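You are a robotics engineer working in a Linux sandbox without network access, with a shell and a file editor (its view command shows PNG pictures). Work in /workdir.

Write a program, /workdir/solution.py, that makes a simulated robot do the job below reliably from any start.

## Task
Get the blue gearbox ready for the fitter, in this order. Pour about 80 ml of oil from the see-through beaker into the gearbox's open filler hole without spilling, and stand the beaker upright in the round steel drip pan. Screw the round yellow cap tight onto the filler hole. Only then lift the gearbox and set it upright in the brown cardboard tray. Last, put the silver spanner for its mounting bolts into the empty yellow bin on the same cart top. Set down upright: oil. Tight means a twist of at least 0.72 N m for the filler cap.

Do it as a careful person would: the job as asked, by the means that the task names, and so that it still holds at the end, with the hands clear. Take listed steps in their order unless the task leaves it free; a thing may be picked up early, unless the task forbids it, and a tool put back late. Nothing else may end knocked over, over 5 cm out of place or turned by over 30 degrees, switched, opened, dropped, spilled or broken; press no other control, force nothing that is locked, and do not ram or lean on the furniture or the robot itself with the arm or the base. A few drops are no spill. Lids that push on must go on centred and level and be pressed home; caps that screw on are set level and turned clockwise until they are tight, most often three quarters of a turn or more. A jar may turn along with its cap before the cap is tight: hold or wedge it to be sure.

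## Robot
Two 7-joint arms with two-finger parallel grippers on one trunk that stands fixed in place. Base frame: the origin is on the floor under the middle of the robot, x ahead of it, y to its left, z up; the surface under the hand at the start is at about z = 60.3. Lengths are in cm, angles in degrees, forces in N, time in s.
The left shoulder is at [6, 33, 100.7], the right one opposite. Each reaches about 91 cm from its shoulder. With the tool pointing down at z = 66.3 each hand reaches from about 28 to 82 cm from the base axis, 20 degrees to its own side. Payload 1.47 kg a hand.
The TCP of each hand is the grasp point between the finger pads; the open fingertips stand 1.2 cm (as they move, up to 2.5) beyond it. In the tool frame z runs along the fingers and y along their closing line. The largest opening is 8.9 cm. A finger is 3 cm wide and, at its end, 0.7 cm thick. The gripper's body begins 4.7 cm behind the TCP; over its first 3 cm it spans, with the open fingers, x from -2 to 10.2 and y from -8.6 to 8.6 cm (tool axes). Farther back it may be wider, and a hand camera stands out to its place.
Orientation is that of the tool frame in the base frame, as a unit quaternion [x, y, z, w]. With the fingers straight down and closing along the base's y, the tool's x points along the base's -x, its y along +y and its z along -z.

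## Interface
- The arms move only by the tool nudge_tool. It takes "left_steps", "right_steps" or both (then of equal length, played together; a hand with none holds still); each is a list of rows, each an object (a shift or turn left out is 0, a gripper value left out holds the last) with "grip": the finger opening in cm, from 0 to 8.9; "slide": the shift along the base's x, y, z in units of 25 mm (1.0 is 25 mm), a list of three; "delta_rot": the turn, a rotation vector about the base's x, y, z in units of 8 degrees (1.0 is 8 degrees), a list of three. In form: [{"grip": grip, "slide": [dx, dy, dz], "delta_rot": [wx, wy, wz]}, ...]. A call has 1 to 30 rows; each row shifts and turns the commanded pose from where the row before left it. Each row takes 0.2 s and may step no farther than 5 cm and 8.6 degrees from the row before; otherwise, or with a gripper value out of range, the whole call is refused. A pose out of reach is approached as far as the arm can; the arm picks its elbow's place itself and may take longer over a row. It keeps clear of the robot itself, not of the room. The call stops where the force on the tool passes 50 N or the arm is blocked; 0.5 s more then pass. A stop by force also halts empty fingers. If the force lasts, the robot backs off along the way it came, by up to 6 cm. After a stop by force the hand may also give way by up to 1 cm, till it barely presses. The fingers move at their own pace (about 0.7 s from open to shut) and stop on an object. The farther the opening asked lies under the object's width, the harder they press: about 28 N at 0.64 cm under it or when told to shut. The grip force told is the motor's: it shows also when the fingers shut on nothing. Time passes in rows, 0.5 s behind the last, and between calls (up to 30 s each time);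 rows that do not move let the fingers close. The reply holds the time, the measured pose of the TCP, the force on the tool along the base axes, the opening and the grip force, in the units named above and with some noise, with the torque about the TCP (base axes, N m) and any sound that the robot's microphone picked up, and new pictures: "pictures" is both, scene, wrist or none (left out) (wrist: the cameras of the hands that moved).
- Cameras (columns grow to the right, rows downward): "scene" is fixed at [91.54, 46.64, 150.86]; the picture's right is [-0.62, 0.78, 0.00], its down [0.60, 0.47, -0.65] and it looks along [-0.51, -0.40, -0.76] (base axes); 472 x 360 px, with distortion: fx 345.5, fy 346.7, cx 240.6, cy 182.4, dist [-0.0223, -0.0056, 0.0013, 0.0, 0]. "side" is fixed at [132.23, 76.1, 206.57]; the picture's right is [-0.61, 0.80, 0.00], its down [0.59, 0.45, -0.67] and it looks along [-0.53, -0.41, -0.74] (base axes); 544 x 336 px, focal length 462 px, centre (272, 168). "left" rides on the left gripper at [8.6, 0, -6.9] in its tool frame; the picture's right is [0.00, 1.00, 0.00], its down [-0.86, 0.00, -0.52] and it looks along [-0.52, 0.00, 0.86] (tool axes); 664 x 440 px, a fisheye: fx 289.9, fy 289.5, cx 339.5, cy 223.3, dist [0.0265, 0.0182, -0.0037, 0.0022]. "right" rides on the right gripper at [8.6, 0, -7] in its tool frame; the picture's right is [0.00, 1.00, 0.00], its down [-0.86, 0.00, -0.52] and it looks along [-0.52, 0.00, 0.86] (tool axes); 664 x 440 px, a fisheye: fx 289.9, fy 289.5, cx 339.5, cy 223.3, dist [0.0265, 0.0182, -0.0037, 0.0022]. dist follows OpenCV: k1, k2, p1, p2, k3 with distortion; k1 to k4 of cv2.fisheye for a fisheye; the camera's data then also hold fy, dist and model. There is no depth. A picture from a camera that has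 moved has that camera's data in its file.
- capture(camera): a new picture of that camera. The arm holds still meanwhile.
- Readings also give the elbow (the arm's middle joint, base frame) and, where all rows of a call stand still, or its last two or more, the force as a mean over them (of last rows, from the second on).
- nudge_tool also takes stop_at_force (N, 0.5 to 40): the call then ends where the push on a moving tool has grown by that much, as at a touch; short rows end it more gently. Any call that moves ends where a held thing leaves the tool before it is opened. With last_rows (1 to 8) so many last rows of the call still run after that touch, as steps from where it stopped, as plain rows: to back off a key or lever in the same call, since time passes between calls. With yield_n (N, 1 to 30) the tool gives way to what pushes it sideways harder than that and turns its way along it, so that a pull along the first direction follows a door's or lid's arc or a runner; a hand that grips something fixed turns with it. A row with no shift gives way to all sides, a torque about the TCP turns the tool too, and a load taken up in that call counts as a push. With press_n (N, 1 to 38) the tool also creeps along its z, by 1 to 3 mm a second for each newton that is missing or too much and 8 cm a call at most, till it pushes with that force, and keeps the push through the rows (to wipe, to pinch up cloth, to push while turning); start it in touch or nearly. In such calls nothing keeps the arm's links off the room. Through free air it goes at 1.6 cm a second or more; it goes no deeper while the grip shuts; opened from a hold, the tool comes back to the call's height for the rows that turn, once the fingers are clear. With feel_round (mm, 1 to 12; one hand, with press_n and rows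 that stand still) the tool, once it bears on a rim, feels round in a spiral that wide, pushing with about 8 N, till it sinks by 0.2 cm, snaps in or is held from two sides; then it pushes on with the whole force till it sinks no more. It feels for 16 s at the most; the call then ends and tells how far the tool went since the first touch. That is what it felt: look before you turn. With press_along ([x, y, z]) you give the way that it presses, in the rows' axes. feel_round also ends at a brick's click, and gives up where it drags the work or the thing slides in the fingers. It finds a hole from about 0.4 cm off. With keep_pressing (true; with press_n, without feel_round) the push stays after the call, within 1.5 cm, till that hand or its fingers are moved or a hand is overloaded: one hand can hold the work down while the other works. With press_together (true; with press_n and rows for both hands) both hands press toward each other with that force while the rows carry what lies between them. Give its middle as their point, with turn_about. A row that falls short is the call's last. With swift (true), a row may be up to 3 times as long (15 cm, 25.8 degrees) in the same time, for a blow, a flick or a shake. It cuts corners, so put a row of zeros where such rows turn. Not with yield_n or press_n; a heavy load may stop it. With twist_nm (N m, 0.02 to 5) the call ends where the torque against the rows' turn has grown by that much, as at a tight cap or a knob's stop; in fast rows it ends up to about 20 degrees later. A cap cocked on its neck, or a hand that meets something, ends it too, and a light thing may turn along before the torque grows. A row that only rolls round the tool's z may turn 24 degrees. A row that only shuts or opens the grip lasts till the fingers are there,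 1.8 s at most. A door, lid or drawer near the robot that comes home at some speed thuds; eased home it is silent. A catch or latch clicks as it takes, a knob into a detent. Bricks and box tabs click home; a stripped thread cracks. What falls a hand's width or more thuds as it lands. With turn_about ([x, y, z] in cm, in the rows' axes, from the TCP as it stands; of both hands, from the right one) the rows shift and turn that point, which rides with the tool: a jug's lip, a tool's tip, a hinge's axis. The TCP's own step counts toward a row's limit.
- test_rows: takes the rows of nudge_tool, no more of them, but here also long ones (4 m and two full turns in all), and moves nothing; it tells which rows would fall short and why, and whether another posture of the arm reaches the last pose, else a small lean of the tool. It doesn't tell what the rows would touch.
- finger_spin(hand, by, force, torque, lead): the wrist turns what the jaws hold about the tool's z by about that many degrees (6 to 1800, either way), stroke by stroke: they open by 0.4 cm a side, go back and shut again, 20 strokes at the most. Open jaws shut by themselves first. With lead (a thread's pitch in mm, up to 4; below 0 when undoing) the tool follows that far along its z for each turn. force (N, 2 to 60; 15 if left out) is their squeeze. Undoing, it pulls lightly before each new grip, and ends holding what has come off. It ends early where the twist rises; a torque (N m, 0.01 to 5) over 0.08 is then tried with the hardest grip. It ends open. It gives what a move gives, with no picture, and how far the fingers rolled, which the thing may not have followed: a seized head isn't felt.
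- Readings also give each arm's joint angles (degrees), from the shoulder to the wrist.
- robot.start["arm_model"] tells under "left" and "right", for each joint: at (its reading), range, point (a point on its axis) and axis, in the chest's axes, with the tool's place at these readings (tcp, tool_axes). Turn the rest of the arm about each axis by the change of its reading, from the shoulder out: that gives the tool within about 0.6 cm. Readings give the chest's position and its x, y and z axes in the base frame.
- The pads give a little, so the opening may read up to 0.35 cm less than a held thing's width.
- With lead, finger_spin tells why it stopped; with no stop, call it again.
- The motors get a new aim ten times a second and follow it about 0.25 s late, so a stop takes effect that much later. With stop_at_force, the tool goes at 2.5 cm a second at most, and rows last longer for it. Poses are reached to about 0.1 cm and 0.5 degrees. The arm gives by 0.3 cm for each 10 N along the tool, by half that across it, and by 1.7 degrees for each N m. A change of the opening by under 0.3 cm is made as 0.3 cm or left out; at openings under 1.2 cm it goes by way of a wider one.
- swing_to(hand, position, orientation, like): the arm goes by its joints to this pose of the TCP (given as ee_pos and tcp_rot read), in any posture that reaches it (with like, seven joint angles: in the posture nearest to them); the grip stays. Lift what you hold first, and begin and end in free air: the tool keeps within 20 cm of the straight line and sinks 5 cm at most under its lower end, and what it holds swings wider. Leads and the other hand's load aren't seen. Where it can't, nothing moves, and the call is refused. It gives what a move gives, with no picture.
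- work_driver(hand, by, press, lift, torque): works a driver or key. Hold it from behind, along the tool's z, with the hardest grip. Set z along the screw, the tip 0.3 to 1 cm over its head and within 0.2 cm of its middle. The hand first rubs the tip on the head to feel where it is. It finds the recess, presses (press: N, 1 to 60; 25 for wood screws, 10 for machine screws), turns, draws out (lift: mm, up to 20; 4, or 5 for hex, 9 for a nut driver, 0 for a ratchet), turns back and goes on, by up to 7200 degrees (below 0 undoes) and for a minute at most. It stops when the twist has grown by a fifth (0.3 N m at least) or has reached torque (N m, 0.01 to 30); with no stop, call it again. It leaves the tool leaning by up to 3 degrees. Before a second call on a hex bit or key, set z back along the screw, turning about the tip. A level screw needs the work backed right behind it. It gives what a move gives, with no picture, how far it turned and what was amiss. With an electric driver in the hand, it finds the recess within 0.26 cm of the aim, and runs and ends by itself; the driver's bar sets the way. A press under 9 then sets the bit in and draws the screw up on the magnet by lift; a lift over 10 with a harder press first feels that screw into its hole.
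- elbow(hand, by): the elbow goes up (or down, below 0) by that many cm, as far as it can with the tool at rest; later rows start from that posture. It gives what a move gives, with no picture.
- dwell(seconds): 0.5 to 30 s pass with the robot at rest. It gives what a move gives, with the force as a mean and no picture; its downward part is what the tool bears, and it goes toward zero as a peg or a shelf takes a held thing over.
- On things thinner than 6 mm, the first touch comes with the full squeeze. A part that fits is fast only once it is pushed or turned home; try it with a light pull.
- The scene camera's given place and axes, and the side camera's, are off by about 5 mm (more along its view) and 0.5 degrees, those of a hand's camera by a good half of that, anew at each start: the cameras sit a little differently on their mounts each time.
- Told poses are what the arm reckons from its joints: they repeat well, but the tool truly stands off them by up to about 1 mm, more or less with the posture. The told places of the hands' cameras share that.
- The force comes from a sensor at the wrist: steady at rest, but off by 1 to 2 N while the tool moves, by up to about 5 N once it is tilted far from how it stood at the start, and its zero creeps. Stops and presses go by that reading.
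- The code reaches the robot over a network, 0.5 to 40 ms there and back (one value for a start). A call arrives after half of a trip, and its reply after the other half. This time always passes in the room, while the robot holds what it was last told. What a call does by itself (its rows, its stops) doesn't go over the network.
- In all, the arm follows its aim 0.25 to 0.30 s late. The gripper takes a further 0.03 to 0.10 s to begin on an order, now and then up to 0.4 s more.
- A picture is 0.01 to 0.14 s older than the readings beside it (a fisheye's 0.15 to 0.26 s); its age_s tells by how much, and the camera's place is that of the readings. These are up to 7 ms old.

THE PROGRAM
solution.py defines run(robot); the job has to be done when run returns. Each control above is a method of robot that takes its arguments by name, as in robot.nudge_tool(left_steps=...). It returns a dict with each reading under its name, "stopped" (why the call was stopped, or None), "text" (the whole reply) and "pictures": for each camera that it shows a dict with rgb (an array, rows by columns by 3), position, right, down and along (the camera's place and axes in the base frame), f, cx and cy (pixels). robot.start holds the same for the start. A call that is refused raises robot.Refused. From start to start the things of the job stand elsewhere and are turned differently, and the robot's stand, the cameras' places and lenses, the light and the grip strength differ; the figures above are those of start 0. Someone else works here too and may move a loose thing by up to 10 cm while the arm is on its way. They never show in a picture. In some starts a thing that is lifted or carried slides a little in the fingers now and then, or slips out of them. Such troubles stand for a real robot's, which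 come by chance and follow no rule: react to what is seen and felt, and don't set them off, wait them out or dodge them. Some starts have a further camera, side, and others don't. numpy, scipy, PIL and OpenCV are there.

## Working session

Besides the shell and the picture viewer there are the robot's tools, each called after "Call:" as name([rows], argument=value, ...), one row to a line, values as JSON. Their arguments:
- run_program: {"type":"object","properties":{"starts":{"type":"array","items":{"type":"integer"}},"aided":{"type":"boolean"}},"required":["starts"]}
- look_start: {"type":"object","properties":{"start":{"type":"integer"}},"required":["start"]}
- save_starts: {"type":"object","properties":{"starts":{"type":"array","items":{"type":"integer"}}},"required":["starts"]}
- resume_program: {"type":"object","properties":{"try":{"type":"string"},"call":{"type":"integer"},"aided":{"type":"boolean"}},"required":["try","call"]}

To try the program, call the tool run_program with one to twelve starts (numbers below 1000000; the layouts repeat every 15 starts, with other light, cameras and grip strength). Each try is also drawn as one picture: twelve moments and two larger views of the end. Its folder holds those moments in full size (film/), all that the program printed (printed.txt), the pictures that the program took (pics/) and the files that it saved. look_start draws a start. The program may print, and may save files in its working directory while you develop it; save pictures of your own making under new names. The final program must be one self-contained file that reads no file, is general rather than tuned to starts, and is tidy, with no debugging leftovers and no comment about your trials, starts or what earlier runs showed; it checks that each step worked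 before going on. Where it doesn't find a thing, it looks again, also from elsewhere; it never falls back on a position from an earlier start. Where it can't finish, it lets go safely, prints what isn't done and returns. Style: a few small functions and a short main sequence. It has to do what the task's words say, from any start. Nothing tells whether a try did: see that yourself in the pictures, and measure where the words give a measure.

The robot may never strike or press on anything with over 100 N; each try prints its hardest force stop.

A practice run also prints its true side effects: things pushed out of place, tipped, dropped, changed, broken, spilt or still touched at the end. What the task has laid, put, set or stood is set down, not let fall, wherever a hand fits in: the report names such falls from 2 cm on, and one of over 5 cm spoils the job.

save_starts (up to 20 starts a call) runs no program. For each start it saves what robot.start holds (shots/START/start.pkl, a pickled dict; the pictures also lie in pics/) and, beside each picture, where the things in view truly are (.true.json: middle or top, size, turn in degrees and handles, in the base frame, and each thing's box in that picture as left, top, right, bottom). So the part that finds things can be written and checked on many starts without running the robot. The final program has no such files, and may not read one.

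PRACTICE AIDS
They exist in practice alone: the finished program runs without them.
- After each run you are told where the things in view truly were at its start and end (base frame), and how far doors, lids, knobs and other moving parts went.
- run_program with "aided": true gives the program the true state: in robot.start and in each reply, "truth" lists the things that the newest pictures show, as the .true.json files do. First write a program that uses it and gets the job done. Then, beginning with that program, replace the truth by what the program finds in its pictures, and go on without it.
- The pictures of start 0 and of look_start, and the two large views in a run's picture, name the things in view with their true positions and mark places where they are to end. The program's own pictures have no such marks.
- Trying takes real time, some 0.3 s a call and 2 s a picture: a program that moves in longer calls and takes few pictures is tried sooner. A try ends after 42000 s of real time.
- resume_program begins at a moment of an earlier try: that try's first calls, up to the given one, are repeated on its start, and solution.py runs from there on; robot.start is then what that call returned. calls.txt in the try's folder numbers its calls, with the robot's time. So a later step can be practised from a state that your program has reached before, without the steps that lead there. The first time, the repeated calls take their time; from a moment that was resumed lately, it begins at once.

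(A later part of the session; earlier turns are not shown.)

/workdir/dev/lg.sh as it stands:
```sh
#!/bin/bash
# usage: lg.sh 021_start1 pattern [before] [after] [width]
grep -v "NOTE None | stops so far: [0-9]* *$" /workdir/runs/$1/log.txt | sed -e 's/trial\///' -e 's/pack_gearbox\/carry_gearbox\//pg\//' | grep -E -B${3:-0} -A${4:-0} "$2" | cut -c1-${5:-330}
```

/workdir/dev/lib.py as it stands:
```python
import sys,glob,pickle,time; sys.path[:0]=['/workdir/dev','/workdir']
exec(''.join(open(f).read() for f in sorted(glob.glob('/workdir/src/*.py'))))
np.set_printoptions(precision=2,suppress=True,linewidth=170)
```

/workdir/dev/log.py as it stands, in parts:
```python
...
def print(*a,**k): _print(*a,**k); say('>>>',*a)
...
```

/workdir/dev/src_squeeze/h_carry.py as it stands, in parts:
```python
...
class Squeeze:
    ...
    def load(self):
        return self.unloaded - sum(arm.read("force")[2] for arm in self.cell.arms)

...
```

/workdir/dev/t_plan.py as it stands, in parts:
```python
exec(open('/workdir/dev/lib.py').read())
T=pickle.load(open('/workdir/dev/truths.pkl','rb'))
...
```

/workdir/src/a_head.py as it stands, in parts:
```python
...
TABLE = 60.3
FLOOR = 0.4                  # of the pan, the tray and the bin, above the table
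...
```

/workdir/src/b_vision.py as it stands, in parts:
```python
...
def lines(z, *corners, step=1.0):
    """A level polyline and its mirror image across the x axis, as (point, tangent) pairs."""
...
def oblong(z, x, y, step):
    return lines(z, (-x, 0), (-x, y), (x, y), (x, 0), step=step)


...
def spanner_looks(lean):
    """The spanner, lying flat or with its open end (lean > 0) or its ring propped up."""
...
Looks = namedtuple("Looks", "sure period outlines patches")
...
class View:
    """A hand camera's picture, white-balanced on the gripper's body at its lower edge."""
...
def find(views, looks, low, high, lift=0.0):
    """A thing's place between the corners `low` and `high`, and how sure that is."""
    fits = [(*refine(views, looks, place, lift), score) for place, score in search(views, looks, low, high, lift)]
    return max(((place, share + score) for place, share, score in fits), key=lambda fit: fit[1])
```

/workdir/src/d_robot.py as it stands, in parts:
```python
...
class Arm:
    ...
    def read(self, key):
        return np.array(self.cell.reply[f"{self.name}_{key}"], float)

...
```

Call:
run_program(starts=[15,1,2,4,5,21,7,24,25,26,12,14], aided=true)

```text
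start 15: the program ran to its end; ended at 255 s after 125 calls; force stops 0; side effects: none; picture: runs/026_start15/film.png
truly, at the start (base frame, cm): oil beaker middle [49.2, -0.6, 66.3], turned 167.0 degrees; worm gearbox middle [30.9, -9.0, 66.2], turned -124.0 degrees; wash beaker top [25.1, 26.7, 60.7], turned 8.0 degrees; kit tray top [66.8, 1.7, 60.7], turned 85.0 degrees; spanner middle [42.0, 22.0, 60.7], turned 90.0 degrees; parts bin middle [65.4, 30.6, 66.8], turned -90.0 degrees; filler cap middle [50.0, -20.4, 61.1], turned -90.0 degrees
truly, at the end (base frame, cm): oil beaker middle [49.2, -0.6, 66.3], turned 167.0 degrees; worm gearbox middle [30.9, -9.0, 66.2], turned -124.0 degrees; wash beaker top [25.1, 26.7, 60.7], turned 8.0 degrees; kit tray top [66.8, 1.7, 60.7], turned 85.0 degrees; spanner middle [65.8, 31.0, 61.1], turned 151.0 degrees; parts bin middle [65.6, 30.7, 66.8], turned -90.0 degrees
truly, parts that move: tool cart first drawer slides from 0 (shut) to 460 (open) mm: 0 at the start, 0 to 0 on the way, 0 at the end; tool cart second drawer slides from 0 (shut) to 460 (open) mm: 0 at the start, 0 to 0 on the way, 0 at the end
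 at [42.0, 22.0, 60.7] 90.0 0
Could not put the spanner into the bin: dropped
 at [47.9, 22.8, 60.7] 84.0 0
drag 0 [-7.07 -7.07  0.  ] [47.9, 22.8, 60.7] 84.0 0
 at [41.1, 15.8, 60.7] 84.0 0
 at [65.8, 31.0, 61.1] 151.0 0
The job is done.
real 530 calls 125 pics 28

start 1: the program ran to its end; ended at 133 s after 67 calls; force stops 0; side effects: none; picture: runs/026_start1/film.png
truly, at the start (base frame, cm): oil beaker middle [42.4, 8.6, 66.3], turned -176.0 degrees; worm gearbox middle [43.1, -7.4, 66.2], turned 175.0 degrees; wash beaker top [30.4, 19.0, 60.7], turned -90.0 degrees; kit tray top [72.9, -2.5, 60.7], turned 76.0 degrees; spanner middle [42.5, 29.0, 60.7], turned 97.0 degrees; parts bin middle [72.4, 31.7, 66.8], turned -163.0 degrees; filler cap middle [51.4, -23.0, 61.1], turned -90.0 degrees
truly, at the end (base frame, cm): oil beaker middle [42.4, 8.6, 66.3], turned -176.0 degrees; worm gearbox middle [43.1, -7.4, 66.2], turned 175.0 degrees; wash beaker top [30.4, 19.0, 60.7], turned -90.0 degrees; kit tray top [72.9, -2.5, 60.7], turned 76.0 degrees; spanner middle [65.6, 30.4, 61.1], turned 104.0 degrees; parts bin middle [72.4, 31.7, 66.8], turned -163.0 degrees
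truly, parts that move: tool cart first drawer slides from 0 (shut) to 460 (open) mm: 0 at the start, 0 to 0 on the way, 0 at the end
 at [42.5, 29.0, 60.7] 97.0 0
Could not put the spanner into the bin: dropped
 at [65.6, 30.4, 61.1] 104.0 0
The job is done.
real 308 calls 67 pics 16

start 2: the program ran to its end; ended at 253 s after 125 calls; force stops 0; side effects: none; picture: runs/026_start2/film.png
truly, at the start (base frame, cm): oil beaker middle [55.0, -3.4, 66.3], turned 110.0 degrees; worm gearbox middle [39.2, -13.6, 66.2], turned -82.0 degrees; wash beaker top [31.0, 27.6, 60.7], turned 129.0 degrees; kit tray top [76.0, -10.1, 60.7], turned 84.0 degrees; spanner middle [49.9, 19.3, 60.7], turned 60.0 degrees; parts bin middle [78.7, 22.4, 66.8], turned 1.0 degrees; filler cap middle [58.1, -28.0, 61.1], turned -90.0 degrees; cleaning pan middle [31.0, 27.6, 63.3], turned 129.0 degrees
truly, at the end (base frame, cm): oil beaker middle [55.0, -3.4, 66.3], turned 110.0 degrees; worm gearbox middle [39.2, -13.6, 66.2], turned -82.0 degrees; wash beaker top [31.0, 27.6, 60.7], turned 129.0 degrees; kit tray top [76.0, -10.1, 60.7], turned 84.0 degrees; spanner middle [82.4, 22.2, 61.1], turned 91.0 degrees; parts bin middle [78.7, 22.4, 66.8], turned 1.0 degrees; cleaning pan middle [31.0, 27.6, 63.3], turned 129.0 degrees
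truly, parts that move: tool cart first drawer slides from 0 (shut) to 460 (open) mm: 0 at the start, 0 to 0 on the way, 0 at the end; tool cart second drawer slides from 0 (shut) to 460 (open) mm: 0 at the start, 0 to 0 on the way, 0 at the end
 at [49.9, 19.3, 60.7] 60.0 0
Could not put the spanner into the bin: dropped
 at [62.6, 23.6, 60.7] 89.0 0
drag 0 [-9.66 -2.59  0.  ] [62.6, 23.6, 60.7] 89.0 0
 at [53.4, 21.0, 60.7] 89.0 0
 at [82.4, 22.2, 61.1] 91.0 0
The job is done.
real 527 calls 125 pics 28

start 4: the program ran to its end; ended at 246 s after 125 calls; force stops 0; side effects: none; picture: runs/026_start4/film.png
truly, at the start (base frame, cm): oil beaker middle [51.1, 5.7, 66.3], turned -124.0 degrees; worm gearbox middle [30.3, -4.4, 66.2], turned -18.0 degrees; wash beaker top [27.8, 34.6, 60.7], turned -106.0 degrees; kit tray top [73.1, -8.0, 60.7], turned -90.0 degrees; spanner middle [46.7, 25.8, 60.7], turned 94.0 degrees; parts bin middle [71.5, 28.0, 66.8], turned -90.0 degrees; cleaning pan middle [27.8, 34.6, 63.3], turned -106.0 degrees; filler cap middle [56.1, -23.0, 61.1], turned -90.0 degrees
truly, at the end (base frame, cm): oil beaker middle [51.1, 5.7, 66.3], turned -124.0 degrees; worm gearbox middle [30.3, -4.4, 66.2], turned -18.0 degrees; wash beaker top [27.8, 34.6, 60.7], turned -106.0 degrees; kit tray top [73.1, -8.0, 60.7], turned -90.0 degrees; spanner middle [71.9, 28.4, 61.1], turned 150.0 degrees; parts bin middle [71.5, 28.0, 66.8], turned -90.0 degrees; cleaning pan middle [27.8, 34.6, 63.3], turned -106.0 degrees
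truly, parts that move: tool cart first drawer slides from 0 (shut) to 460 (open) mm: 0 at the start, 0 to 0 on the way, 0 at the end; tool cart second drawer slides from 0 (shut) to 460 (open) mm: 0 at the start, 0 to 0 on the way, 0 at the end
 at [46.7, 25.8, 60.7] 94.0 0
Could not put the spanner into the bin: dropped
 at [53.3, 26.5, 60.7] 109.0 0
drag 0 [-9.66 -2.59  0.  ] [53.3, 26.5, 60.7] 109.0 0
 at [51.5, 26.0, 60.7] 119.0 0
 at [71.9, 28.4, 61.1] 150.0 0
The job is done.
real 527 calls 125 pics 28

start 5: the program ran to its end; ended at 400 s after 199 calls; force stops 0; side effects: none; picture: runs/026_start5/film.png
truly, at the start (base frame, cm): oil beaker middle [55.0, 16.7, 66.3], turned -90.0 degrees; worm gearbox middle [47.8, -1.1, 66.2], turned 80.0 degrees; wash beaker top [31.5, 31.6, 60.7], turned -71.0 degrees; kit tray top [76.1, 2.1, 60.7], turned 66.0 degrees; spanner middle [45.0, 24.8, 60.7], turned -102.0 degrees; parts bin middle [70.4, 32.7, 66.8], turned -90.0 degrees; filler cap middle [55.0, -18.3, 61.1], turned -90.0 degrees; cleaning pan middle [31.5, 31.6, 63.3], turned -71.0 degrees
truly, at the end (base frame, cm): oil beaker middle [55.0, 16.6, 66.3], turned -90.0 degrees; worm gearbox middle [47.8, -1.1, 66.2], turned 80.0 degrees; wash beaker top [31.5, 31.6, 60.7], turned -71.0 degrees; kit tray top [76.1, 2.1, 60.7], turned 66.0 degrees; spanner middle [61.1, 28.6, 65.2], turned -133.0 degrees; parts bin middle [70.4, 32.7, 66.8], turned -90.0 degrees; cleaning pan middle [31.5, 31.6, 63.3], turned -71.0 degrees
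truly, parts that move: tool cart first drawer slides from 0 (shut) to 460 (open) mm: 0 at the start, 0 to 0 on the way, 0 at the end; tool cart second drawer slides from 0 (shut) to 460 (open) mm: 0 at the start, 0 to 0 on the way, 0 at the end
 at [45.0, 24.8, 60.7] -102.0 0
Could not put the spanner into the bin: dropped
 at [61.1, 28.6, 65.2] -133.0 31
Could not put the spanner into the bin: the spanner is out of sight
 at [61.1, 28.6, 65.2] -133.0 31
Could not put the spanner into the bin: the spanner is out of sight
 at [61.1, 28.6, 65.2] -133.0 31
Could not put the spanner into the bin: the spanner is out of sight
 at [61.1, 28.6, 65.2] -133.0 31
Could not put the spanner into the bin: the spanner is out of sight
 at [61.1, 28.6, 65.2] -133.0 31
Could not put the spanner into the bin: the spanner is out of sight
 at [61.1, 28.6, 65.2] -133.0 31
Could not put the spanner into the bin: the spanner is out of sight
 at [61.1, 28.6, 65.2] -133.0 31
Could not put the spanner into the bin: the spanner is out of sight
Not done: put the spanner into the bin
real 811 calls 199 pics 52

start 21: the program ran to its end; ended at 398 s after 199 calls; force stops 0; side effects: none; picture: runs/026_start21/film.png
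truly, at the start (base frame, cm): oil beaker middle [61.6, 8.0, 66.3], turned 84.0 degrees; worm gearbox middle [45.8, -8.9, 66.2], turned 165.0 degrees; wash beaker top [35.4, 14.0, 60.7], turned 90.0 degrees; kit tray top [81.1, 1.2, 60.7], turned 179.0 degrees; spanner middle [52.5, 13.6, 60.7], turned 95.0 degrees; parts bin middle [80.0, 30.3, 66.8], turned -174.0 degrees; cleaning pan middle [35.4, 14.0, 63.3], turned 90.0 degrees
truly, at the end (base frame, cm): oil beaker middle [61.6, 8.0, 66.3], turned 84.0 degrees; worm gearbox middle [45.8, -8.9, 66.2], turned 165.0 degrees; wash beaker top [35.4, 14.0, 60.7], turned 90.0 degrees; kit tray top [81.1, 1.2, 60.7], turned 179.0 degrees; spanner middle [74.2, 21.6, 68.3], turned 86.0 degrees; parts bin middle [80.0, 30.2, 66.8], turned -174.0 degrees
truly, parts that move: tool cart first drawer slides from 0 (shut) to 460 (open) mm: 0 at the start, 0 to 0 on the way, 0 at the end; tool cart second drawer slides from 0 (shut) to 460 (open) mm: 0 at the start, 0 to 0 on the way, 0 at the end
 at [52.5, 13.6, 60.7] 95.0 0
Could not put the spanner into the bin: dropped
 at [74.2, 21.6, 68.3] 86.0 135
Could not put the spanner into the bin: the spanner is out of sight
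 at [74.2, 21.6, 68.3] 86.0 135
Could not put the spanner into the bin: the spanner is out of sight
 at [74.2, 21.6, 68.3] 86.0 135
Could not put the spanner into the bin: the spanner is out of sight
 at [74.2, 21.6, 68.3] 86.0 135
Could not put the spanner into the bin: the spanner is out of sight
 at [74.2, 21.6, 68.3] 86.0 135
Could not put the spanner into the bin: the spanner is out of sight
 at [74.2, 21.6, 68.3] 86.0 135
Could not put the spanner into the bin: the spanner is out of sight
 at [74.2, 21.6, 68.3] 86.0 135
Could not put the spanner into the bin: the spanner is out of sight
Not done: put the spanner into the bin
real 830 calls 199 pics 52

start 7: the program ran to its end; ended at 199 s after 102 calls; force stops 0; side effects: none; picture: runs/026_start7/film.png
truly, at the start (base frame, cm): oil beaker middle [80.2, 19.1, 66.3], turned 3.0 degrees; worm gearbox middle [33.7, -7.0, 66.2], turned -170.0 degrees; wash beaker top [31.5, 40.3, 60.7], turned -137.0 degrees; kit tray top [77.2, -11.6, 60.7], turned 103.0 degrees; spanner middle [39.4, 14.3, 60.7], turned 17.0 degrees; parts bin middle [68.4, 34.8, 66.8], turned -93.0 degrees; filler cap middle [58.7, -18.0, 61.1], turned -90.0 degrees; cleaning pan middle [31.5, 40.3, 63.3], turned -137.0 degrees
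truly, at the end (base frame, cm): oil beaker middle [80.2, 19.1, 66.3], turned 3.0 degrees; worm gearbox middle [33.7, -7.0, 66.2], turned -170.0 degrees; wash beaker top [31.5, 40.3, 60.7], turned -137.0 degrees; kit tray top [77.2, -11.6, 60.7], turned 103.0 degrees; spanner middle [68.4, 34.3, 61.0], turned 28.0 degrees; parts bin middle [68.4, 34.6, 66.8], turned -92.0 degrees; cleaning pan middle [31.5, 40.3, 63.3], turned -137.0 degrees
truly, parts that move: tool cart first drawer slides from 0 (shut) to 460 (open) mm: 0 at the start, 0 to 0 on the way, 0 at the end; tool cart second drawer slides from 0 (shut) to 460 (open) mm: 0 at the start, 0 to 0 on the way, 0 at the end
 at [39.4, 14.3, 60.7] 17.0 0
Could not put the spanner into the bin: dropped
 at [46.4, 35.4, 60.6] 71.0 179
 at [68.4, 34.3, 61.0] 28.0 179
The job is done.
real 434 calls 102 pics 23

start 24: the program ran to its end; ended at 413 s after 197 calls; force stops 0; side effects: none; picture: runs/026_start24/film.png
truly, at the start (base frame, cm): oil beaker middle [47.5, 14.3, 66.3], turned -7.0 degrees; worm gearbox middle [44.4, -6.7, 66.2], turned -177.0 degrees; wash beaker top [30.9, 19.0, 60.7], turned -90.0 degrees; kit tray top [67.3, -14.9, 60.7], turned -87.0 degrees; spanner middle [46.1, 30.0, 60.7], turned 76.0 degrees; parts bin middle [73.1, 24.1, 66.8], turned -44.0 degrees; cleaning pan middle [30.9, 19.0, 63.3], turned -90.0 degrees; filler cap middle [51.9, -23.0, 61.1], turned -90.0 degrees
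truly, at the end (base frame, cm): oil beaker middle [47.5, 14.3, 66.3], turned -7.0 degrees; worm gearbox middle [44.4, -6.7, 66.2], turned -177.0 degrees; wash beaker top [30.9, 19.0, 60.7], turned -90.0 degrees; kit tray top [67.3, -14.9, 60.7], turned -87.0 degrees; spanner middle [48.5, 29.6, 61.9], turned 82.0 degrees; parts bin middle [73.1, 24.1, 66.8], turned -44.0 degrees
truly, parts that move: tool cart first drawer slides from 0 (shut) to 460 (open) mm: 0 at the start, 0 to 0 on the way, 0 at the end; tool cart second drawer slides from 0 (shut) to 460 (open) mm: 0 at the start, 0 to 0 on the way, 0 at the end
 at [46.1, 30.0, 60.7] 76.0 0
Could not put the spanner into the bin: a move was stopped: stopped in row 5 (left hand): the held thing left the tool; the commanded pose is now the measured one
 at [48.5, 29.6, 61.9] 82.0 90
Could not put the spanner into the bin: the spanner is out of sight
 at [48.5, 29.6, 61.9] 82.0 90
Could not put the spanner into the bin: the spanner is out of sight
 at [48.5, 29.6, 61.9] 82.0 90
Could not put the spanner into the bin: the spanner is out of sight
 at [48.5, 29.6, 61.9] 82.0 90
Could not put the spanner into the bin: the spanner is out of sight
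 at [48.5, 29.6, 61.9] 82.0 90
Could not put the spanner into the bin: the spanner is out of sight
 at [48.5, 29.6, 61.9] 82.0 90
Could not put the spanner into the bin: the spanner is out of sight
 at [48.5, 29.6, 61.9] 82.0 90
Could not put the spanner into the bin: the spanner is out of sight
Not done: put the spanner into the bin
real 859 calls 197 pics 52

start 25: the program ran to its end; ended at 401 s after 199 calls; force stops 0; side effects: none; picture: runs/026_start25/film.png
truly, at the start (base frame, cm): oil beaker middle [43.3, 17.2, 66.3], turned -90.0 degrees; worm gearbox middle [36.5, -7.5, 66.2], turned 56.0 degrees; wash beaker top [30.2, 26.3, 60.7], turned -1.0 degrees; kit tray top [74.1, -22.3, 60.7], turned -176.0 degrees; spanner middle [54.8, 25.8, 60.7], turned -114.0 degrees; parts bin middle [75.4, 17.3, 66.8], turned 168.0 degrees; filler cap middle [55.0, -24.7, 61.1], turned -90.0 degrees; kit tray middle [74.1, -22.3, 62.8], turned -176.0 degrees; cleaning pan middle [30.2, 26.3, 63.3], turned -1.0 degrees
truly, at the end (base frame, cm): oil beaker middle [43.3, 17.2, 66.3], turned -90.0 degrees; worm gearbox middle [36.5, -7.5, 66.2], turned 56.0 degrees; wash beaker top [30.2, 26.3, 60.7], turned -1.0 degrees; kit tray top [74.1, -22.3, 60.7], turned -176.0 degrees; spanner middle [63.4, 25.4, 61.9], turned -95.0 degrees; parts bin middle [75.5, 17.3, 66.8], turned 168.0 degrees
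truly, parts that move: tool cart first drawer slides from 0 (shut) to 460 (open) mm: 0 at the start, 0 to 0 on the way, 0 at the end; tool cart second drawer slides from 0 (shut) to 460 (open) mm: 0 at the start, 0 to 0 on the way, 0 at the end
 at [54.8, 25.8, 60.7] -114.0 0
Could not put the spanner into the bin: dropped
 at [63.4, 25.4, 61.9] -95.0 90
Could not put the spanner into the bin: the spanner is out of sight
 at [63.4, 25.4, 61.9] -95.0 90
Could not put the spanner into the bin: the spanner is out of sight
 at [63.4, 25.4, 61.9] -95.0 90
Could not put the spanner into the bin: the spanner is out of sight
 at [63.4, 25.4, 61.9] -95.0 90
Could not put the spanner into the bin: the spanner is out of sight
 at [63.4, 25.4, 61.9] -95.0 90
Could not put the spanner into the bin: the spanner is out of sight
 at [63.4, 25.4, 61.9] -95.0 90
Could not put the spanner into the bin: the spanner is out of sight
 at [63.4, 25.4, 61.9] -95.0 90
Could not put the spanner into the bin: the spanner is out of sight
Not done: put the spanner into the bin
real 860 calls 199 pics 52

start 26: the program ran to its end; ended at 254 s after 125 calls; force stops 0; side effects: none; picture: runs/026_start26/film.png
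truly, at the start (base frame, cm): oil beaker middle [56.9, 35.4, 66.3], turned -167.0 degrees; worm gearbox middle [37.8, -13.0, 66.2], turned 2.0 degrees; wash beaker top [30.9, 21.2, 60.7], turned 56.0 degrees; kit tray top [72.5, -9.4, 60.7], turned -99.0 degrees; spanner middle [45.7, 21.0, 60.7], turned -104.0 degrees; parts bin middle [75.8, 28.6, 66.8], turned -8.0 degrees; filler cap middle [55.0, -16.6, 61.1], turned -90.0 degrees; cleaning pan middle [30.9, 21.2, 63.3], turned 56.0 degrees; kit tray middle [72.5, -9.4, 62.8], turned -99.0 degrees
truly, at the end (base frame, cm): oil beaker middle [56.9, 35.4, 66.3], turned -167.0 degrees; worm gearbox middle [37.8, -13.0, 66.2], turned 2.0 degrees; wash beaker top [30.9, 21.2, 60.7], turned 56.0 degrees; kit tray top [72.5, -9.4, 60.7], turned -99.0 degrees; spanner middle [77.8, 27.3, 61.1], turned -98.0 degrees; parts bin middle [75.8, 28.6, 66.8], turned -8.0 degrees
truly, parts that move: tool cart first drawer slides from 0 (shut) to 460 (open) mm: 0 at the start, 0 to 0 on the way, 0 at the end; tool cart second drawer slides from 0 (shut) to 460 (open) mm: 0 at the start, 0 to 0 on the way, 0 at the end
 at [45.7, 21.0, 60.7] -104.0 0
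Could not put the spanner into the bin: dropped
 at [60.5, 24.0, 60.7] -100.0 0
drag 0 [-5.   -8.66  0.  ] [60.5, 24.0, 60.7] -100.0 0
 at [55.7, 15.4, 60.7] -100.0 0
 at [77.8, 27.3, 61.1] -98.0 0
The job is done.
real 561 calls 125 pics 28

start 12: the program ran to its end; ended at 204 s after 102 calls; force stops 0; side effects: none; picture: runs/026_start12/film.png
truly, at the start (base frame, cm): oil beaker middle [66.7, 3.5, 66.3], turned 9.0 degrees; worm gearbox middle [40.2, -24.4, 66.2], turned 179.0 degrees; wash beaker top [39.0, 16.8, 60.7], turned 12.0 degrees; kit tray top [82.0, -13.0, 60.7], turned -90.0 degrees; spanner middle [57.5, 22.4, 60.7], turned 76.0 degrees; parts bin middle [80.4, 23.0, 66.8], turned -90.0 degrees; filler cap middle [65.0, -28.0, 61.1], turned -90.0 degrees; cleaning pan middle [39.0, 16.8, 63.3], turned 12.0 degrees
truly, at the end (base frame, cm): oil beaker middle [66.7, 3.5, 66.3], turned 9.0 degrees; worm gearbox middle [40.2, -24.4, 66.2], turned 179.0 degrees; wash beaker top [39.0, 16.8, 60.7], turned 12.0 degrees; kit tray top [82.0, -13.0, 60.7], turned -90.0 degrees; spanner middle [77.8, 23.1, 61.0], turned 30.0 degrees; parts bin middle [80.5, 23.0, 66.8], turned -90.0 degrees
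truly, parts that move: tool cart first drawer slides from 0 (shut) to 460 (open) mm: 0 at the start, 0 to 0 on the way, 0 at the end; tool cart second drawer slides from 0 (shut) to 460 (open) mm: 0 at the start, 0 to 0 on the way, 0 at the end
 at [57.5, 22.4, 60.7] 76.0 0
Could not put the spanner into the bin: dropped
 at [59.3, 23.1, 60.6] 61.0 179
 at [77.8, 23.1, 61.0] 30.0 179
The job is done.
real 439 calls 102 pics 23

start 14: the program ran to its end; ended at 274 s after 138 calls; force stops 0; side effects: none; picture: runs/026_start14/film.png
truly, at the start (base frame, cm): oil beaker middle [55.4, 6.4, 66.3], turned -81.0 degrees; worm gearbox middle [36.7, -12.7, 66.2], turned -127.0 degrees; wash beaker top [29.9, 16.3, 60.7], turned -2.0 degrees; kit tray top [76.5, 2.5, 60.7], turned 93.0 degrees; spanner middle [36.6, 40.1, 60.7], turned -13.0 degrees; parts bin middle [70.4, 37.4, 66.8], turned -90.0 degrees; filler cap middle [55.0, -13.6, 61.1], turned -90.0 degrees
truly, at the end (base frame, cm): oil beaker middle [55.4, 6.4, 66.3], turned -81.0 degrees; worm gearbox middle [36.7, -12.7, 66.2], turned -127.0 degrees; wash beaker top [29.9, 16.3, 60.7], turned -2.0 degrees; kit tray top [76.5, 2.5, 60.7], turned 93.0 degrees; spanner middle [36.6, 40.1, 60.7], turned -13.0 degrees; parts bin middle [70.4, 37.4, 66.8], turned -90.0 degrees
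 at [36.6, 40.1, 60.7] -13.0 0
Could not put the spanner into the bin: the left arm fell short of its aim
 at [36.6, 40.1, 60.7] -13.0 0
Could not put the spanner into the bin: the left arm fell short of its aim
 at [36.6, 40.1, 60.7] -13.0 0
Could not put the spanner into the bin: the left arm fell short of its aim
 at [36.6, 40.1, 60.7] -13.0 0
Could not put the spanner into the bin: the left arm fell short of its aim
 at [36.6, 40.1, 60.7] -13.0 0
Could not put the spanner into the bin: the left arm fell short of its aim
 at [36.6, 40.1, 60.7] -13.0 0
Could not put the spanner into the bin: the left arm fell short of its aim
 at [36.6, 40.1, 60.7] -13.0 0
Could not put the spanner into the bin: the left arm fell short of its aim
 at [36.6, 40.1, 60.7] -13.0 0
Could not put the spanner into the bin: the left arm fell short of its aim
Not done: put the spanner into the bin
real 587 calls 138 pics 40
```

```bash
cd /workdir && dev/lg.sh 026_start14 "fell short" 3 0 260 | head -5; cat > /tmp/m.py <<'EOF'
import pickle,cv2,numpy as np
ims=[]
for s in (5,21,24,25):
    L=pickle.load(open(f'/workdir/runs/026_start{s}/log.pkl','rb'))
    l=[x for x in L if 'find_spanner' in x['who']][-1]; print(s,l['raw']['spanner'])
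    ims.append(l['pic']['rgb'][...,::-1])
cv2.imwrite('/workdir/v/a.png',np.vstack([np.hstack(ims[:2]),np.hstack(ims[2:])]))
EOF
python3 /tmp/m.py; for s in 5 21 24 25; do grep -h "FIND spanner.*find_spanner" runs/026_start$s/log.txt | tail -5 | cut -c40-140; echo; done
```

```text
#15 t35 r4 stow_spanner/find_spanner/find_spanner/travel  | L8 [27.9 32.1 92.2 13.8 28.1 -0.4] F[0.5 0.1 0.1] T[0.0 0.08 0.0] w8.88 g0.0 q[51 -106 -30 182 -54 92 62]
#18 t37 r1 stow_spanner/find_spanner/find_spanner/travel  | L5 [27.6 37.6 92.5 13.7 27.5 -0.3] F[0.1 -0.1 0.2] T[0.03 0.02 0.01] w8.88 g0.0 q[35 -116 -37 181 -57 96 44]
>>>  at [36.6, 40.1, 60.7] -13.0 0
>>> Could not put the spanner into the bin: the left arm fell short of its aim
--
5 {'name': 'spanner', 'centre': [61.1, 28.6, 65.2], 'size': [20.8, 3.2, 0.8], 'yaw': -133.0, 'tilt': 31, 'foot_top_z': [60.3, 70.1]}
21 {'name': 'spanner', 'centre': [74.2, 21.6, 68.3], 'size': [20.8, 3.2, 0.8], 'yaw': 86.0, 'tilt': 135, 'foot_top_z': [60.6, 75.9]}
24 {'name': 'spanner', 'centre': [48.5, 29.6, 61.9], 'size': [20.8, 3.2, 0.8], 'yaw': 82.0, 'tilt': 90, 'foot_top_z': [60.2, 63.6]}
25 {'name': 'spanner', 'centre': [63.4, 25.4, 61.9], 'size': [20.8, 3.2, 0.8], 'yaw': -95.0, 'tilt': 90, 'foot_top_z': [60.2, 63.6]}
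r/find_spanner/find v51 z92 err [-5.06  5.98 44.55] sure 1.28 next 1.28 (0.3s)
r/find_spanner/find v51 z92 err [  -5.45    2.27 -138.05] sure 1.29 next 1.25 (1.4s)
r/find_spanner/find v51 z92 err [-5.48  5.93 41.71] sure 1.30 next 1.22 (1.4s)
r/find_spanner/find v51 z92 err [  -5.6    -2.75 -139.73] sure 1.28 next 1.05 (1.8s)
r/find_spanner/find v51 z92 err [-5.68  5.39 39.89] sure 1.29 next 1.17 (1.8s)

r/find_spanner/find v51 z92 err [-4.29  1.41 10.99] sure 1.33 next 1.30 (0.3s)
r/find_spanner/find v51 z92 err [-4.63  0.35  8.35] sure 1.34 next 1.27 (1.5s)
r/find_spanner/find v51 z92 err [-4.58  0.55 18.15] sure 1.25 next 1.23 (1.4s)
r/find_spanner/find v51 z92 err [  -9.64  -13.78 -162.98] sure 1.24 next 1.23 (1.9s)
r/find_spanner/find v51 z92 err [-4.71 -0.4  14.3 ] sure 1.18 next 1.13 (1.9s)

r/find_spanner/find v51 z92 err [   6.29  -45.84 -161.71] sure 1.49 next 1.26 (0.3s)
r/find_spanner/find v51 z92 err [   5.64  -46.7  -159.27] sure 1.37 next 1.18 (1.5s)
r/find_spanner/find v51 z92 err [   5.64  -45.49 -165.28] sure 1.45 next 1.11 (1.5s)
r/find_spanner/find v51 z92 err [   5.44  -46.59 -156.89] sure 1.21 next 1.10 (1.7s)
r/find_spanner/find v51 z92 err [   5.17  -44.51 -167.53] sure 1.42 next 1.16 (1.7s)

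r/find_spanner/find v51 z92 err [-0.44  0.54 -0.43] sure 1.45 next 1.30 (0.3s)
r/find_spanner/find v51 z92 err [ -0.89 -12.5  175.76] sure 1.30 next 1.28 (1.5s)
r/find_spanner/find v51 z92 err [-0.84  1.34  2.52] sure 1.30 next 1.20 (1.4s)
r/find_spanner/find v51 z92 err [-1.16  0.79 -1.76] sure 1.28 next 1.22 (1.8s)
r/find_spanner/find v51 z92 err [-0.61  2.48  3.89] sure 1.29 next 1.25 (1.9s)
```

View /workdir/v/a.png

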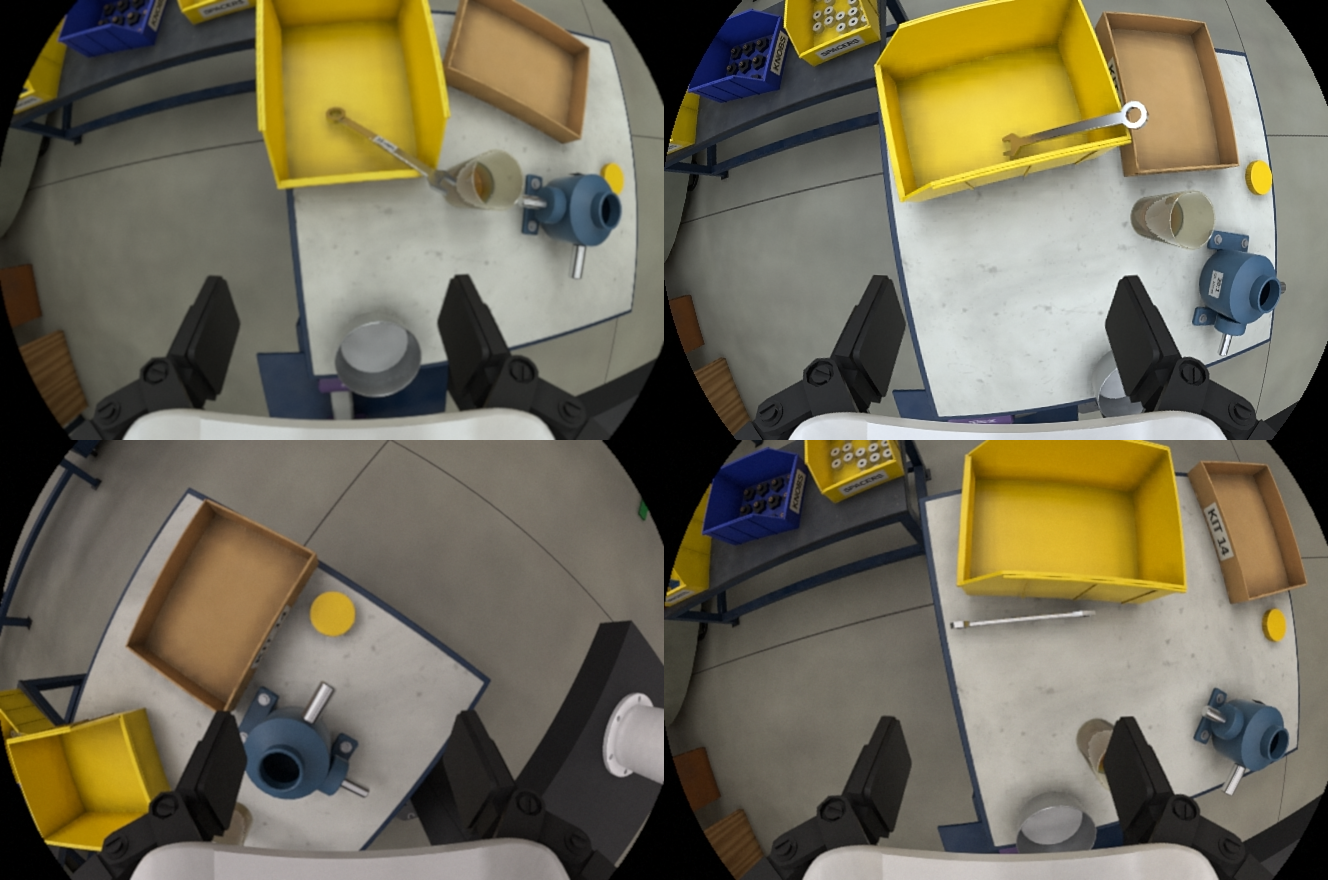

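```bash
cd /workdir && export OMP_NUM_THREADS=1 && cat > dev/t_lean.py <<'EOF'
exec(open('/workdir/dev/lib.py').read())
half=lambda p:np.concatenate([p,p*[-1,1,1]])
EDGE=Looks(1.9,180,[lines(TABLE+2.2,(-7,.3),(7,.3),step=1.4),half(lines(TABLE+3,(7.6,.4),(10.4,.4),(10.4,0),step=.5))],
   [("grey",.6,lines(TABLE+2.2,(-9,0),(9,0),step=2)),("grey",.6,oblong(TABLE+1,12,1.6,3)),("yellow",.6,oblong(TABLE+1,12,1.6,3))])
def test(r):
    L=pickle.load(open(f'/workdir/runs/{r}/log.pkl','rb')); seen=set()
    idx=[i for i,l in enumerate(L) if 'find_spanner' in l['who']]
    for i in idx[1::2]:
        t=L[i]['raw']['spanner']; key=(tuple(np.round(t['centre'])),)
        if key in seen: continue
        seen.add(key); last=L[i]['places']['spanner'][:2]
        if abs(last-t['centre'][:2]).max()>16: continue
        V=[View(L[k]['pic'],L[k]['mount']) for k in (i-1,i)]
        s=f"{r} {t['centre']} tilt {t['tilt']}:"
        for n,lk in [('E',EDGE)]+([(l,spanner_looks(l)) for l in (0,-23,23,-33,33,-44,44)] if t['tilt']%179>5 else [(0,spanner_looks(0))]):
            p,su=find(V,lk,last-16,last+16,FLOOR/2); s+=f" {n}:{su:.2f}{'*' if np.hypot(*(p[:2]-t['centre'][:2]))<1.5 else ''}"
        print(s,flush=True)
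for r in sys.argv[1:]: test(r)
EOF
(python3 dev/t_lean.py $(cd runs; ls -d 025_*) > /tmp/a.txt &); python3 dev/t_lean.py $(cd runs; ls -d 026_* | grep -v start14); sleep 20; cat /tmp/a.txt
```

```text
026_start1 [42.5, 29.0, 60.7] tilt 0: E:1.83 0:2.09*
026_start1 [65.6, 30.4, 61.1] tilt 0: E:1.88 0:2.00*
026_start12 [57.5, 22.4, 60.7] tilt 0: E:1.75 0:2.05*
026_start12 [59.3, 23.1, 60.6] tilt 179: E:1.78 0:2.14*
026_start12 [77.8, 23.1, 61.0] tilt 179: E:1.80 0:2.15*
026_start15 [42.0, 22.0, 60.7] tilt 0: E:1.92 0:2.08*
026_start15 [47.9, 22.8, 60.7] tilt 0: E:1.89 0:2.15*
026_start15 [41.1, 15.8, 60.7] tilt 0: E:1.39 0:2.05*
026_start15 [65.8, 31.0, 61.1] tilt 0: E:1.79 0:1.90*
026_start2 [49.9, 19.3, 60.7] tilt 0: E:1.47 0:2.15*
026_start2 [62.6, 23.6, 60.7] tilt 0: E:1.87 0:2.17*
026_start2 [53.4, 21.0, 60.7] tilt 0: E:1.79 0:2.07*
026_start2 [82.4, 22.2, 61.1] tilt 0: E:1.78 0:2.20*
026_start21 [52.5, 13.6, 60.7] tilt 0: E:1.68 0:2.07*
026_start21 [74.2, 21.6, 68.3] tilt 135: E:1.69 0:1.35 -23:1.32 23:1.22 -33:1.24 33:1.25 -44:1.14 44:1.12
026_start24 [46.1, 30.0, 60.7] tilt 0: E:1.85 0:2.07*
026_start25 [54.8, 25.8, 60.7] tilt 0: E:1.79 0:2.07*
026_start25 [63.4, 25.4, 61.9] tilt 90: E:1.81 0:1.45* -23:1.30 23:1.29 -33:1.27* 33:1.27 -44:1.20 44:1.26
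026_start26 [45.7, 21.0, 60.7] tilt 0: E:1.47 0:2.04*
026_start26 [60.5, 24.0, 60.7] tilt 0: E:1.83 0:2.17*
026_start26 [55.7, 15.4, 60.7] tilt 0: E:1.84 0:2.10*
026_start26 [77.8, 27.3, 61.1] tilt 0: E:1.65 0:2.10*
026_start4 [46.7, 25.8, 60.7] tilt 0: E:1.83 0:2.07*
026_start4 [53.3, 26.5, 60.7] tilt 0: E:1.67 0:2.14*
026_start4 [51.5, 26.0, 60.7] tilt 0: E:1.50 0:2.07*
026_start4 [71.9, 28.4, 61.1] tilt 0: E:1.74 0:1.97*
026_start5 [45.0, 24.8, 60.7] tilt 0: E:1.48 0:2.05*
026_start5 [61.1, 28.6, 65.2] tilt 31: E:1.71 0:1.26 -23:1.29 23:1.27 -33:1.22 33:1.27 -44:1.11 44:1.26
026_start7 [39.4, 14.3, 60.7] tilt 0: E:1.70 0:2.11*
026_start7 [46.4, 35.4, 60.6] tilt 179: E:1.71 0:2.15*
026_start7 [68.4, 34.3, 61.0] tilt 179: E:1.79 0:2.29*
025_start0 [42.0, 22.0, 60.7] tilt 0: E:1.61 0:2.06*
025_start0 [43.2, 22.4, 60.7] tilt 0: E:1.60 0:2.07*
025_start0 [43.5, 22.2, 60.7] tilt 0: E:1.78 0:2.09*
025_start0 [47.0, 20.8, 60.6] tilt 179: E:1.73 0:2.12*
025_start1 [42.5, 29.0, 60.7] tilt 0: E:1.83 0:2.09*
025_start1 [57.9, 35.9, 60.7] tilt 0: E:1.89 0:2.13*
025_start11 [45.7, 21.0, 60.7] tilt 0: E:1.47 0:2.12*
025_start11 [62.9, 25.5, 60.6] tilt 179: E:1.71 0:2.15*
025_start13 [46.1, 37.0, 60.7] tilt 0: E:1.76 0:2.08*
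025_start13 [49.4, 39.0, 61.2] tilt 91: E:1.89* 0:1.31* -23:1.39 23:1.31 -33:1.41 33:1.19* -44:1.18 44:1.20
025_start2 [49.9, 19.3, 60.7] tilt 0: E:1.64 0:2.15*
025_start2 [60.1, 21.3, 60.6] tilt 179: E:1.69 0:2.19*
025_start2 [74.3, 15.5, 64.7] tilt 158: E:1.86 0:1.79* -23:2.04* 23:1.58* -33:1.71* 33:1.49 -44:1.48* 44:1.32
025_start3 [47.1, 36.5, 60.7] tilt 0: E:1.80 0:2.15*
025_start4 [46.7, 25.8, 60.7] tilt 0: E:1.85 0:2.06*
025_start4 [50.8, 26.3, 60.7] tilt 0: E:1.77 0:2.04*
025_start4 [66.1, 28.0, 61.1] tilt 0: E:1.82 0:2.00*
025_start5 [45.0, 24.8, 60.7] tilt 0: E:1.49 0:2.06*
025_start5 [49.9, 26.2, 60.7] tilt 0: E:1.72 0:2.11*
025_start5 [63.9, 26.5, 64.8] tilt 22: E:1.60 0:1.20 -23:1.24 23:1.70* -33:1.21 33:1.29 -44:1.17 44:1.24
025_start6 [52.5, 13.6, 60.7] tilt 0: E:1.62 0:2.01*
025_start6 [52.8, 13.7, 60.7] tilt 0: E:1.76 0:1.99*
025_start6 [68.8, 17.3, 61.9] tilt 90: E:1.71 0:1.25 -23:1.26 23:1.30 -33:1.18 33:1.23 -44:1.13 44:1.15
025_start7 [39.4, 14.3, 60.7] tilt 0: E:1.70 0:2.10*
025_start7 [49.2, 27.3, 60.7] tilt 0: E:1.67 0:2.10*
025_start8 [45.9, 19.2, 60.7] tilt 0: E:1.51 0:2.05*
025_start8 [55.9, 22.9, 64.4] tilt 158: E:1.41 0:1.17 -23:2.03* 23:1.66* -33:1.77* 33:1.22 -44:1.12 44:1.30*
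```

```bash
cd /workdir && export OMP_NUM_THREADS=1 && python3 - <<'EOF'
s=open('dev/t_lean.py').read()
a=s.index('   [("grey",.6,lines'); b=s.index('def test')
s=s[:a]+'''   [("grey",1.2,lines(TABLE+2.2,(-9,0),(9,0),step=1.5)),("grey",.6,oblong(TABLE+1,12,1.4,3))])
'''+s[b:].replace("([(l,spanner_looks(l)) for l in (0,-23,23,-33,33,-44,44)] if t['tilt']%179>5 else [(0,spanner_looks(0))])","[]")
open('dev/t_lean.py','w').write(s)
EOF
(python3 dev/t_lean.py $(cd runs; ls -d 025_*) > /tmp/a.txt &); python3 dev/t_lean.py $(cd runs; ls -d 026_* | grep -v start14) > /tmp/b.txt; sleep 5; cat /tmp/a.txt /tmp/b.txt | sed 's/.*_start//' | awk '{print $NF, $0}' | sort -r | head -16
```

```text
E:2.18* 13 [49.4, 39.0, 61.2] tilt 91: E:2.18*
E:2.18 1 [65.6, 30.4, 61.1] tilt 0: E:2.18
E:2.10 15 [42.0, 22.0, 60.7] tilt 0: E:2.10
E:2.08 1 [57.9, 35.9, 60.7] tilt 0: E:2.08
E:2.07 2 [62.6, 23.6, 60.7] tilt 0: E:2.07
E:2.06 9 [46.1, 30.0, 60.7] tilt 0: E:2.06
E:2.06 2 [60.1, 21.3, 60.6] tilt 179: E:2.06
E:2.05 24 [46.1, 30.0, 60.7] tilt 0: E:2.05
E:2.05 15 [47.9, 22.8, 60.7] tilt 0: E:2.05
E:2.04 2 [74.3, 15.5, 64.7] tilt 158: E:2.04
E:2.04 2 [53.4, 21.0, 60.7] tilt 0: E:2.04
E:2.03 25 [63.4, 25.4, 61.9] tilt 90: E:2.03
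E:2.03 1 [42.5, 29.0, 60.7] tilt 0: E:2.03
E:2.02 1 [42.5, 29.0, 60.7] tilt 0: E:2.02
E:2.01 4 [53.3, 26.5, 60.7] tilt 0: E:2.01
E:2.00 7 [46.4, 35.4, 60.6] tilt 179: E:2.00
```

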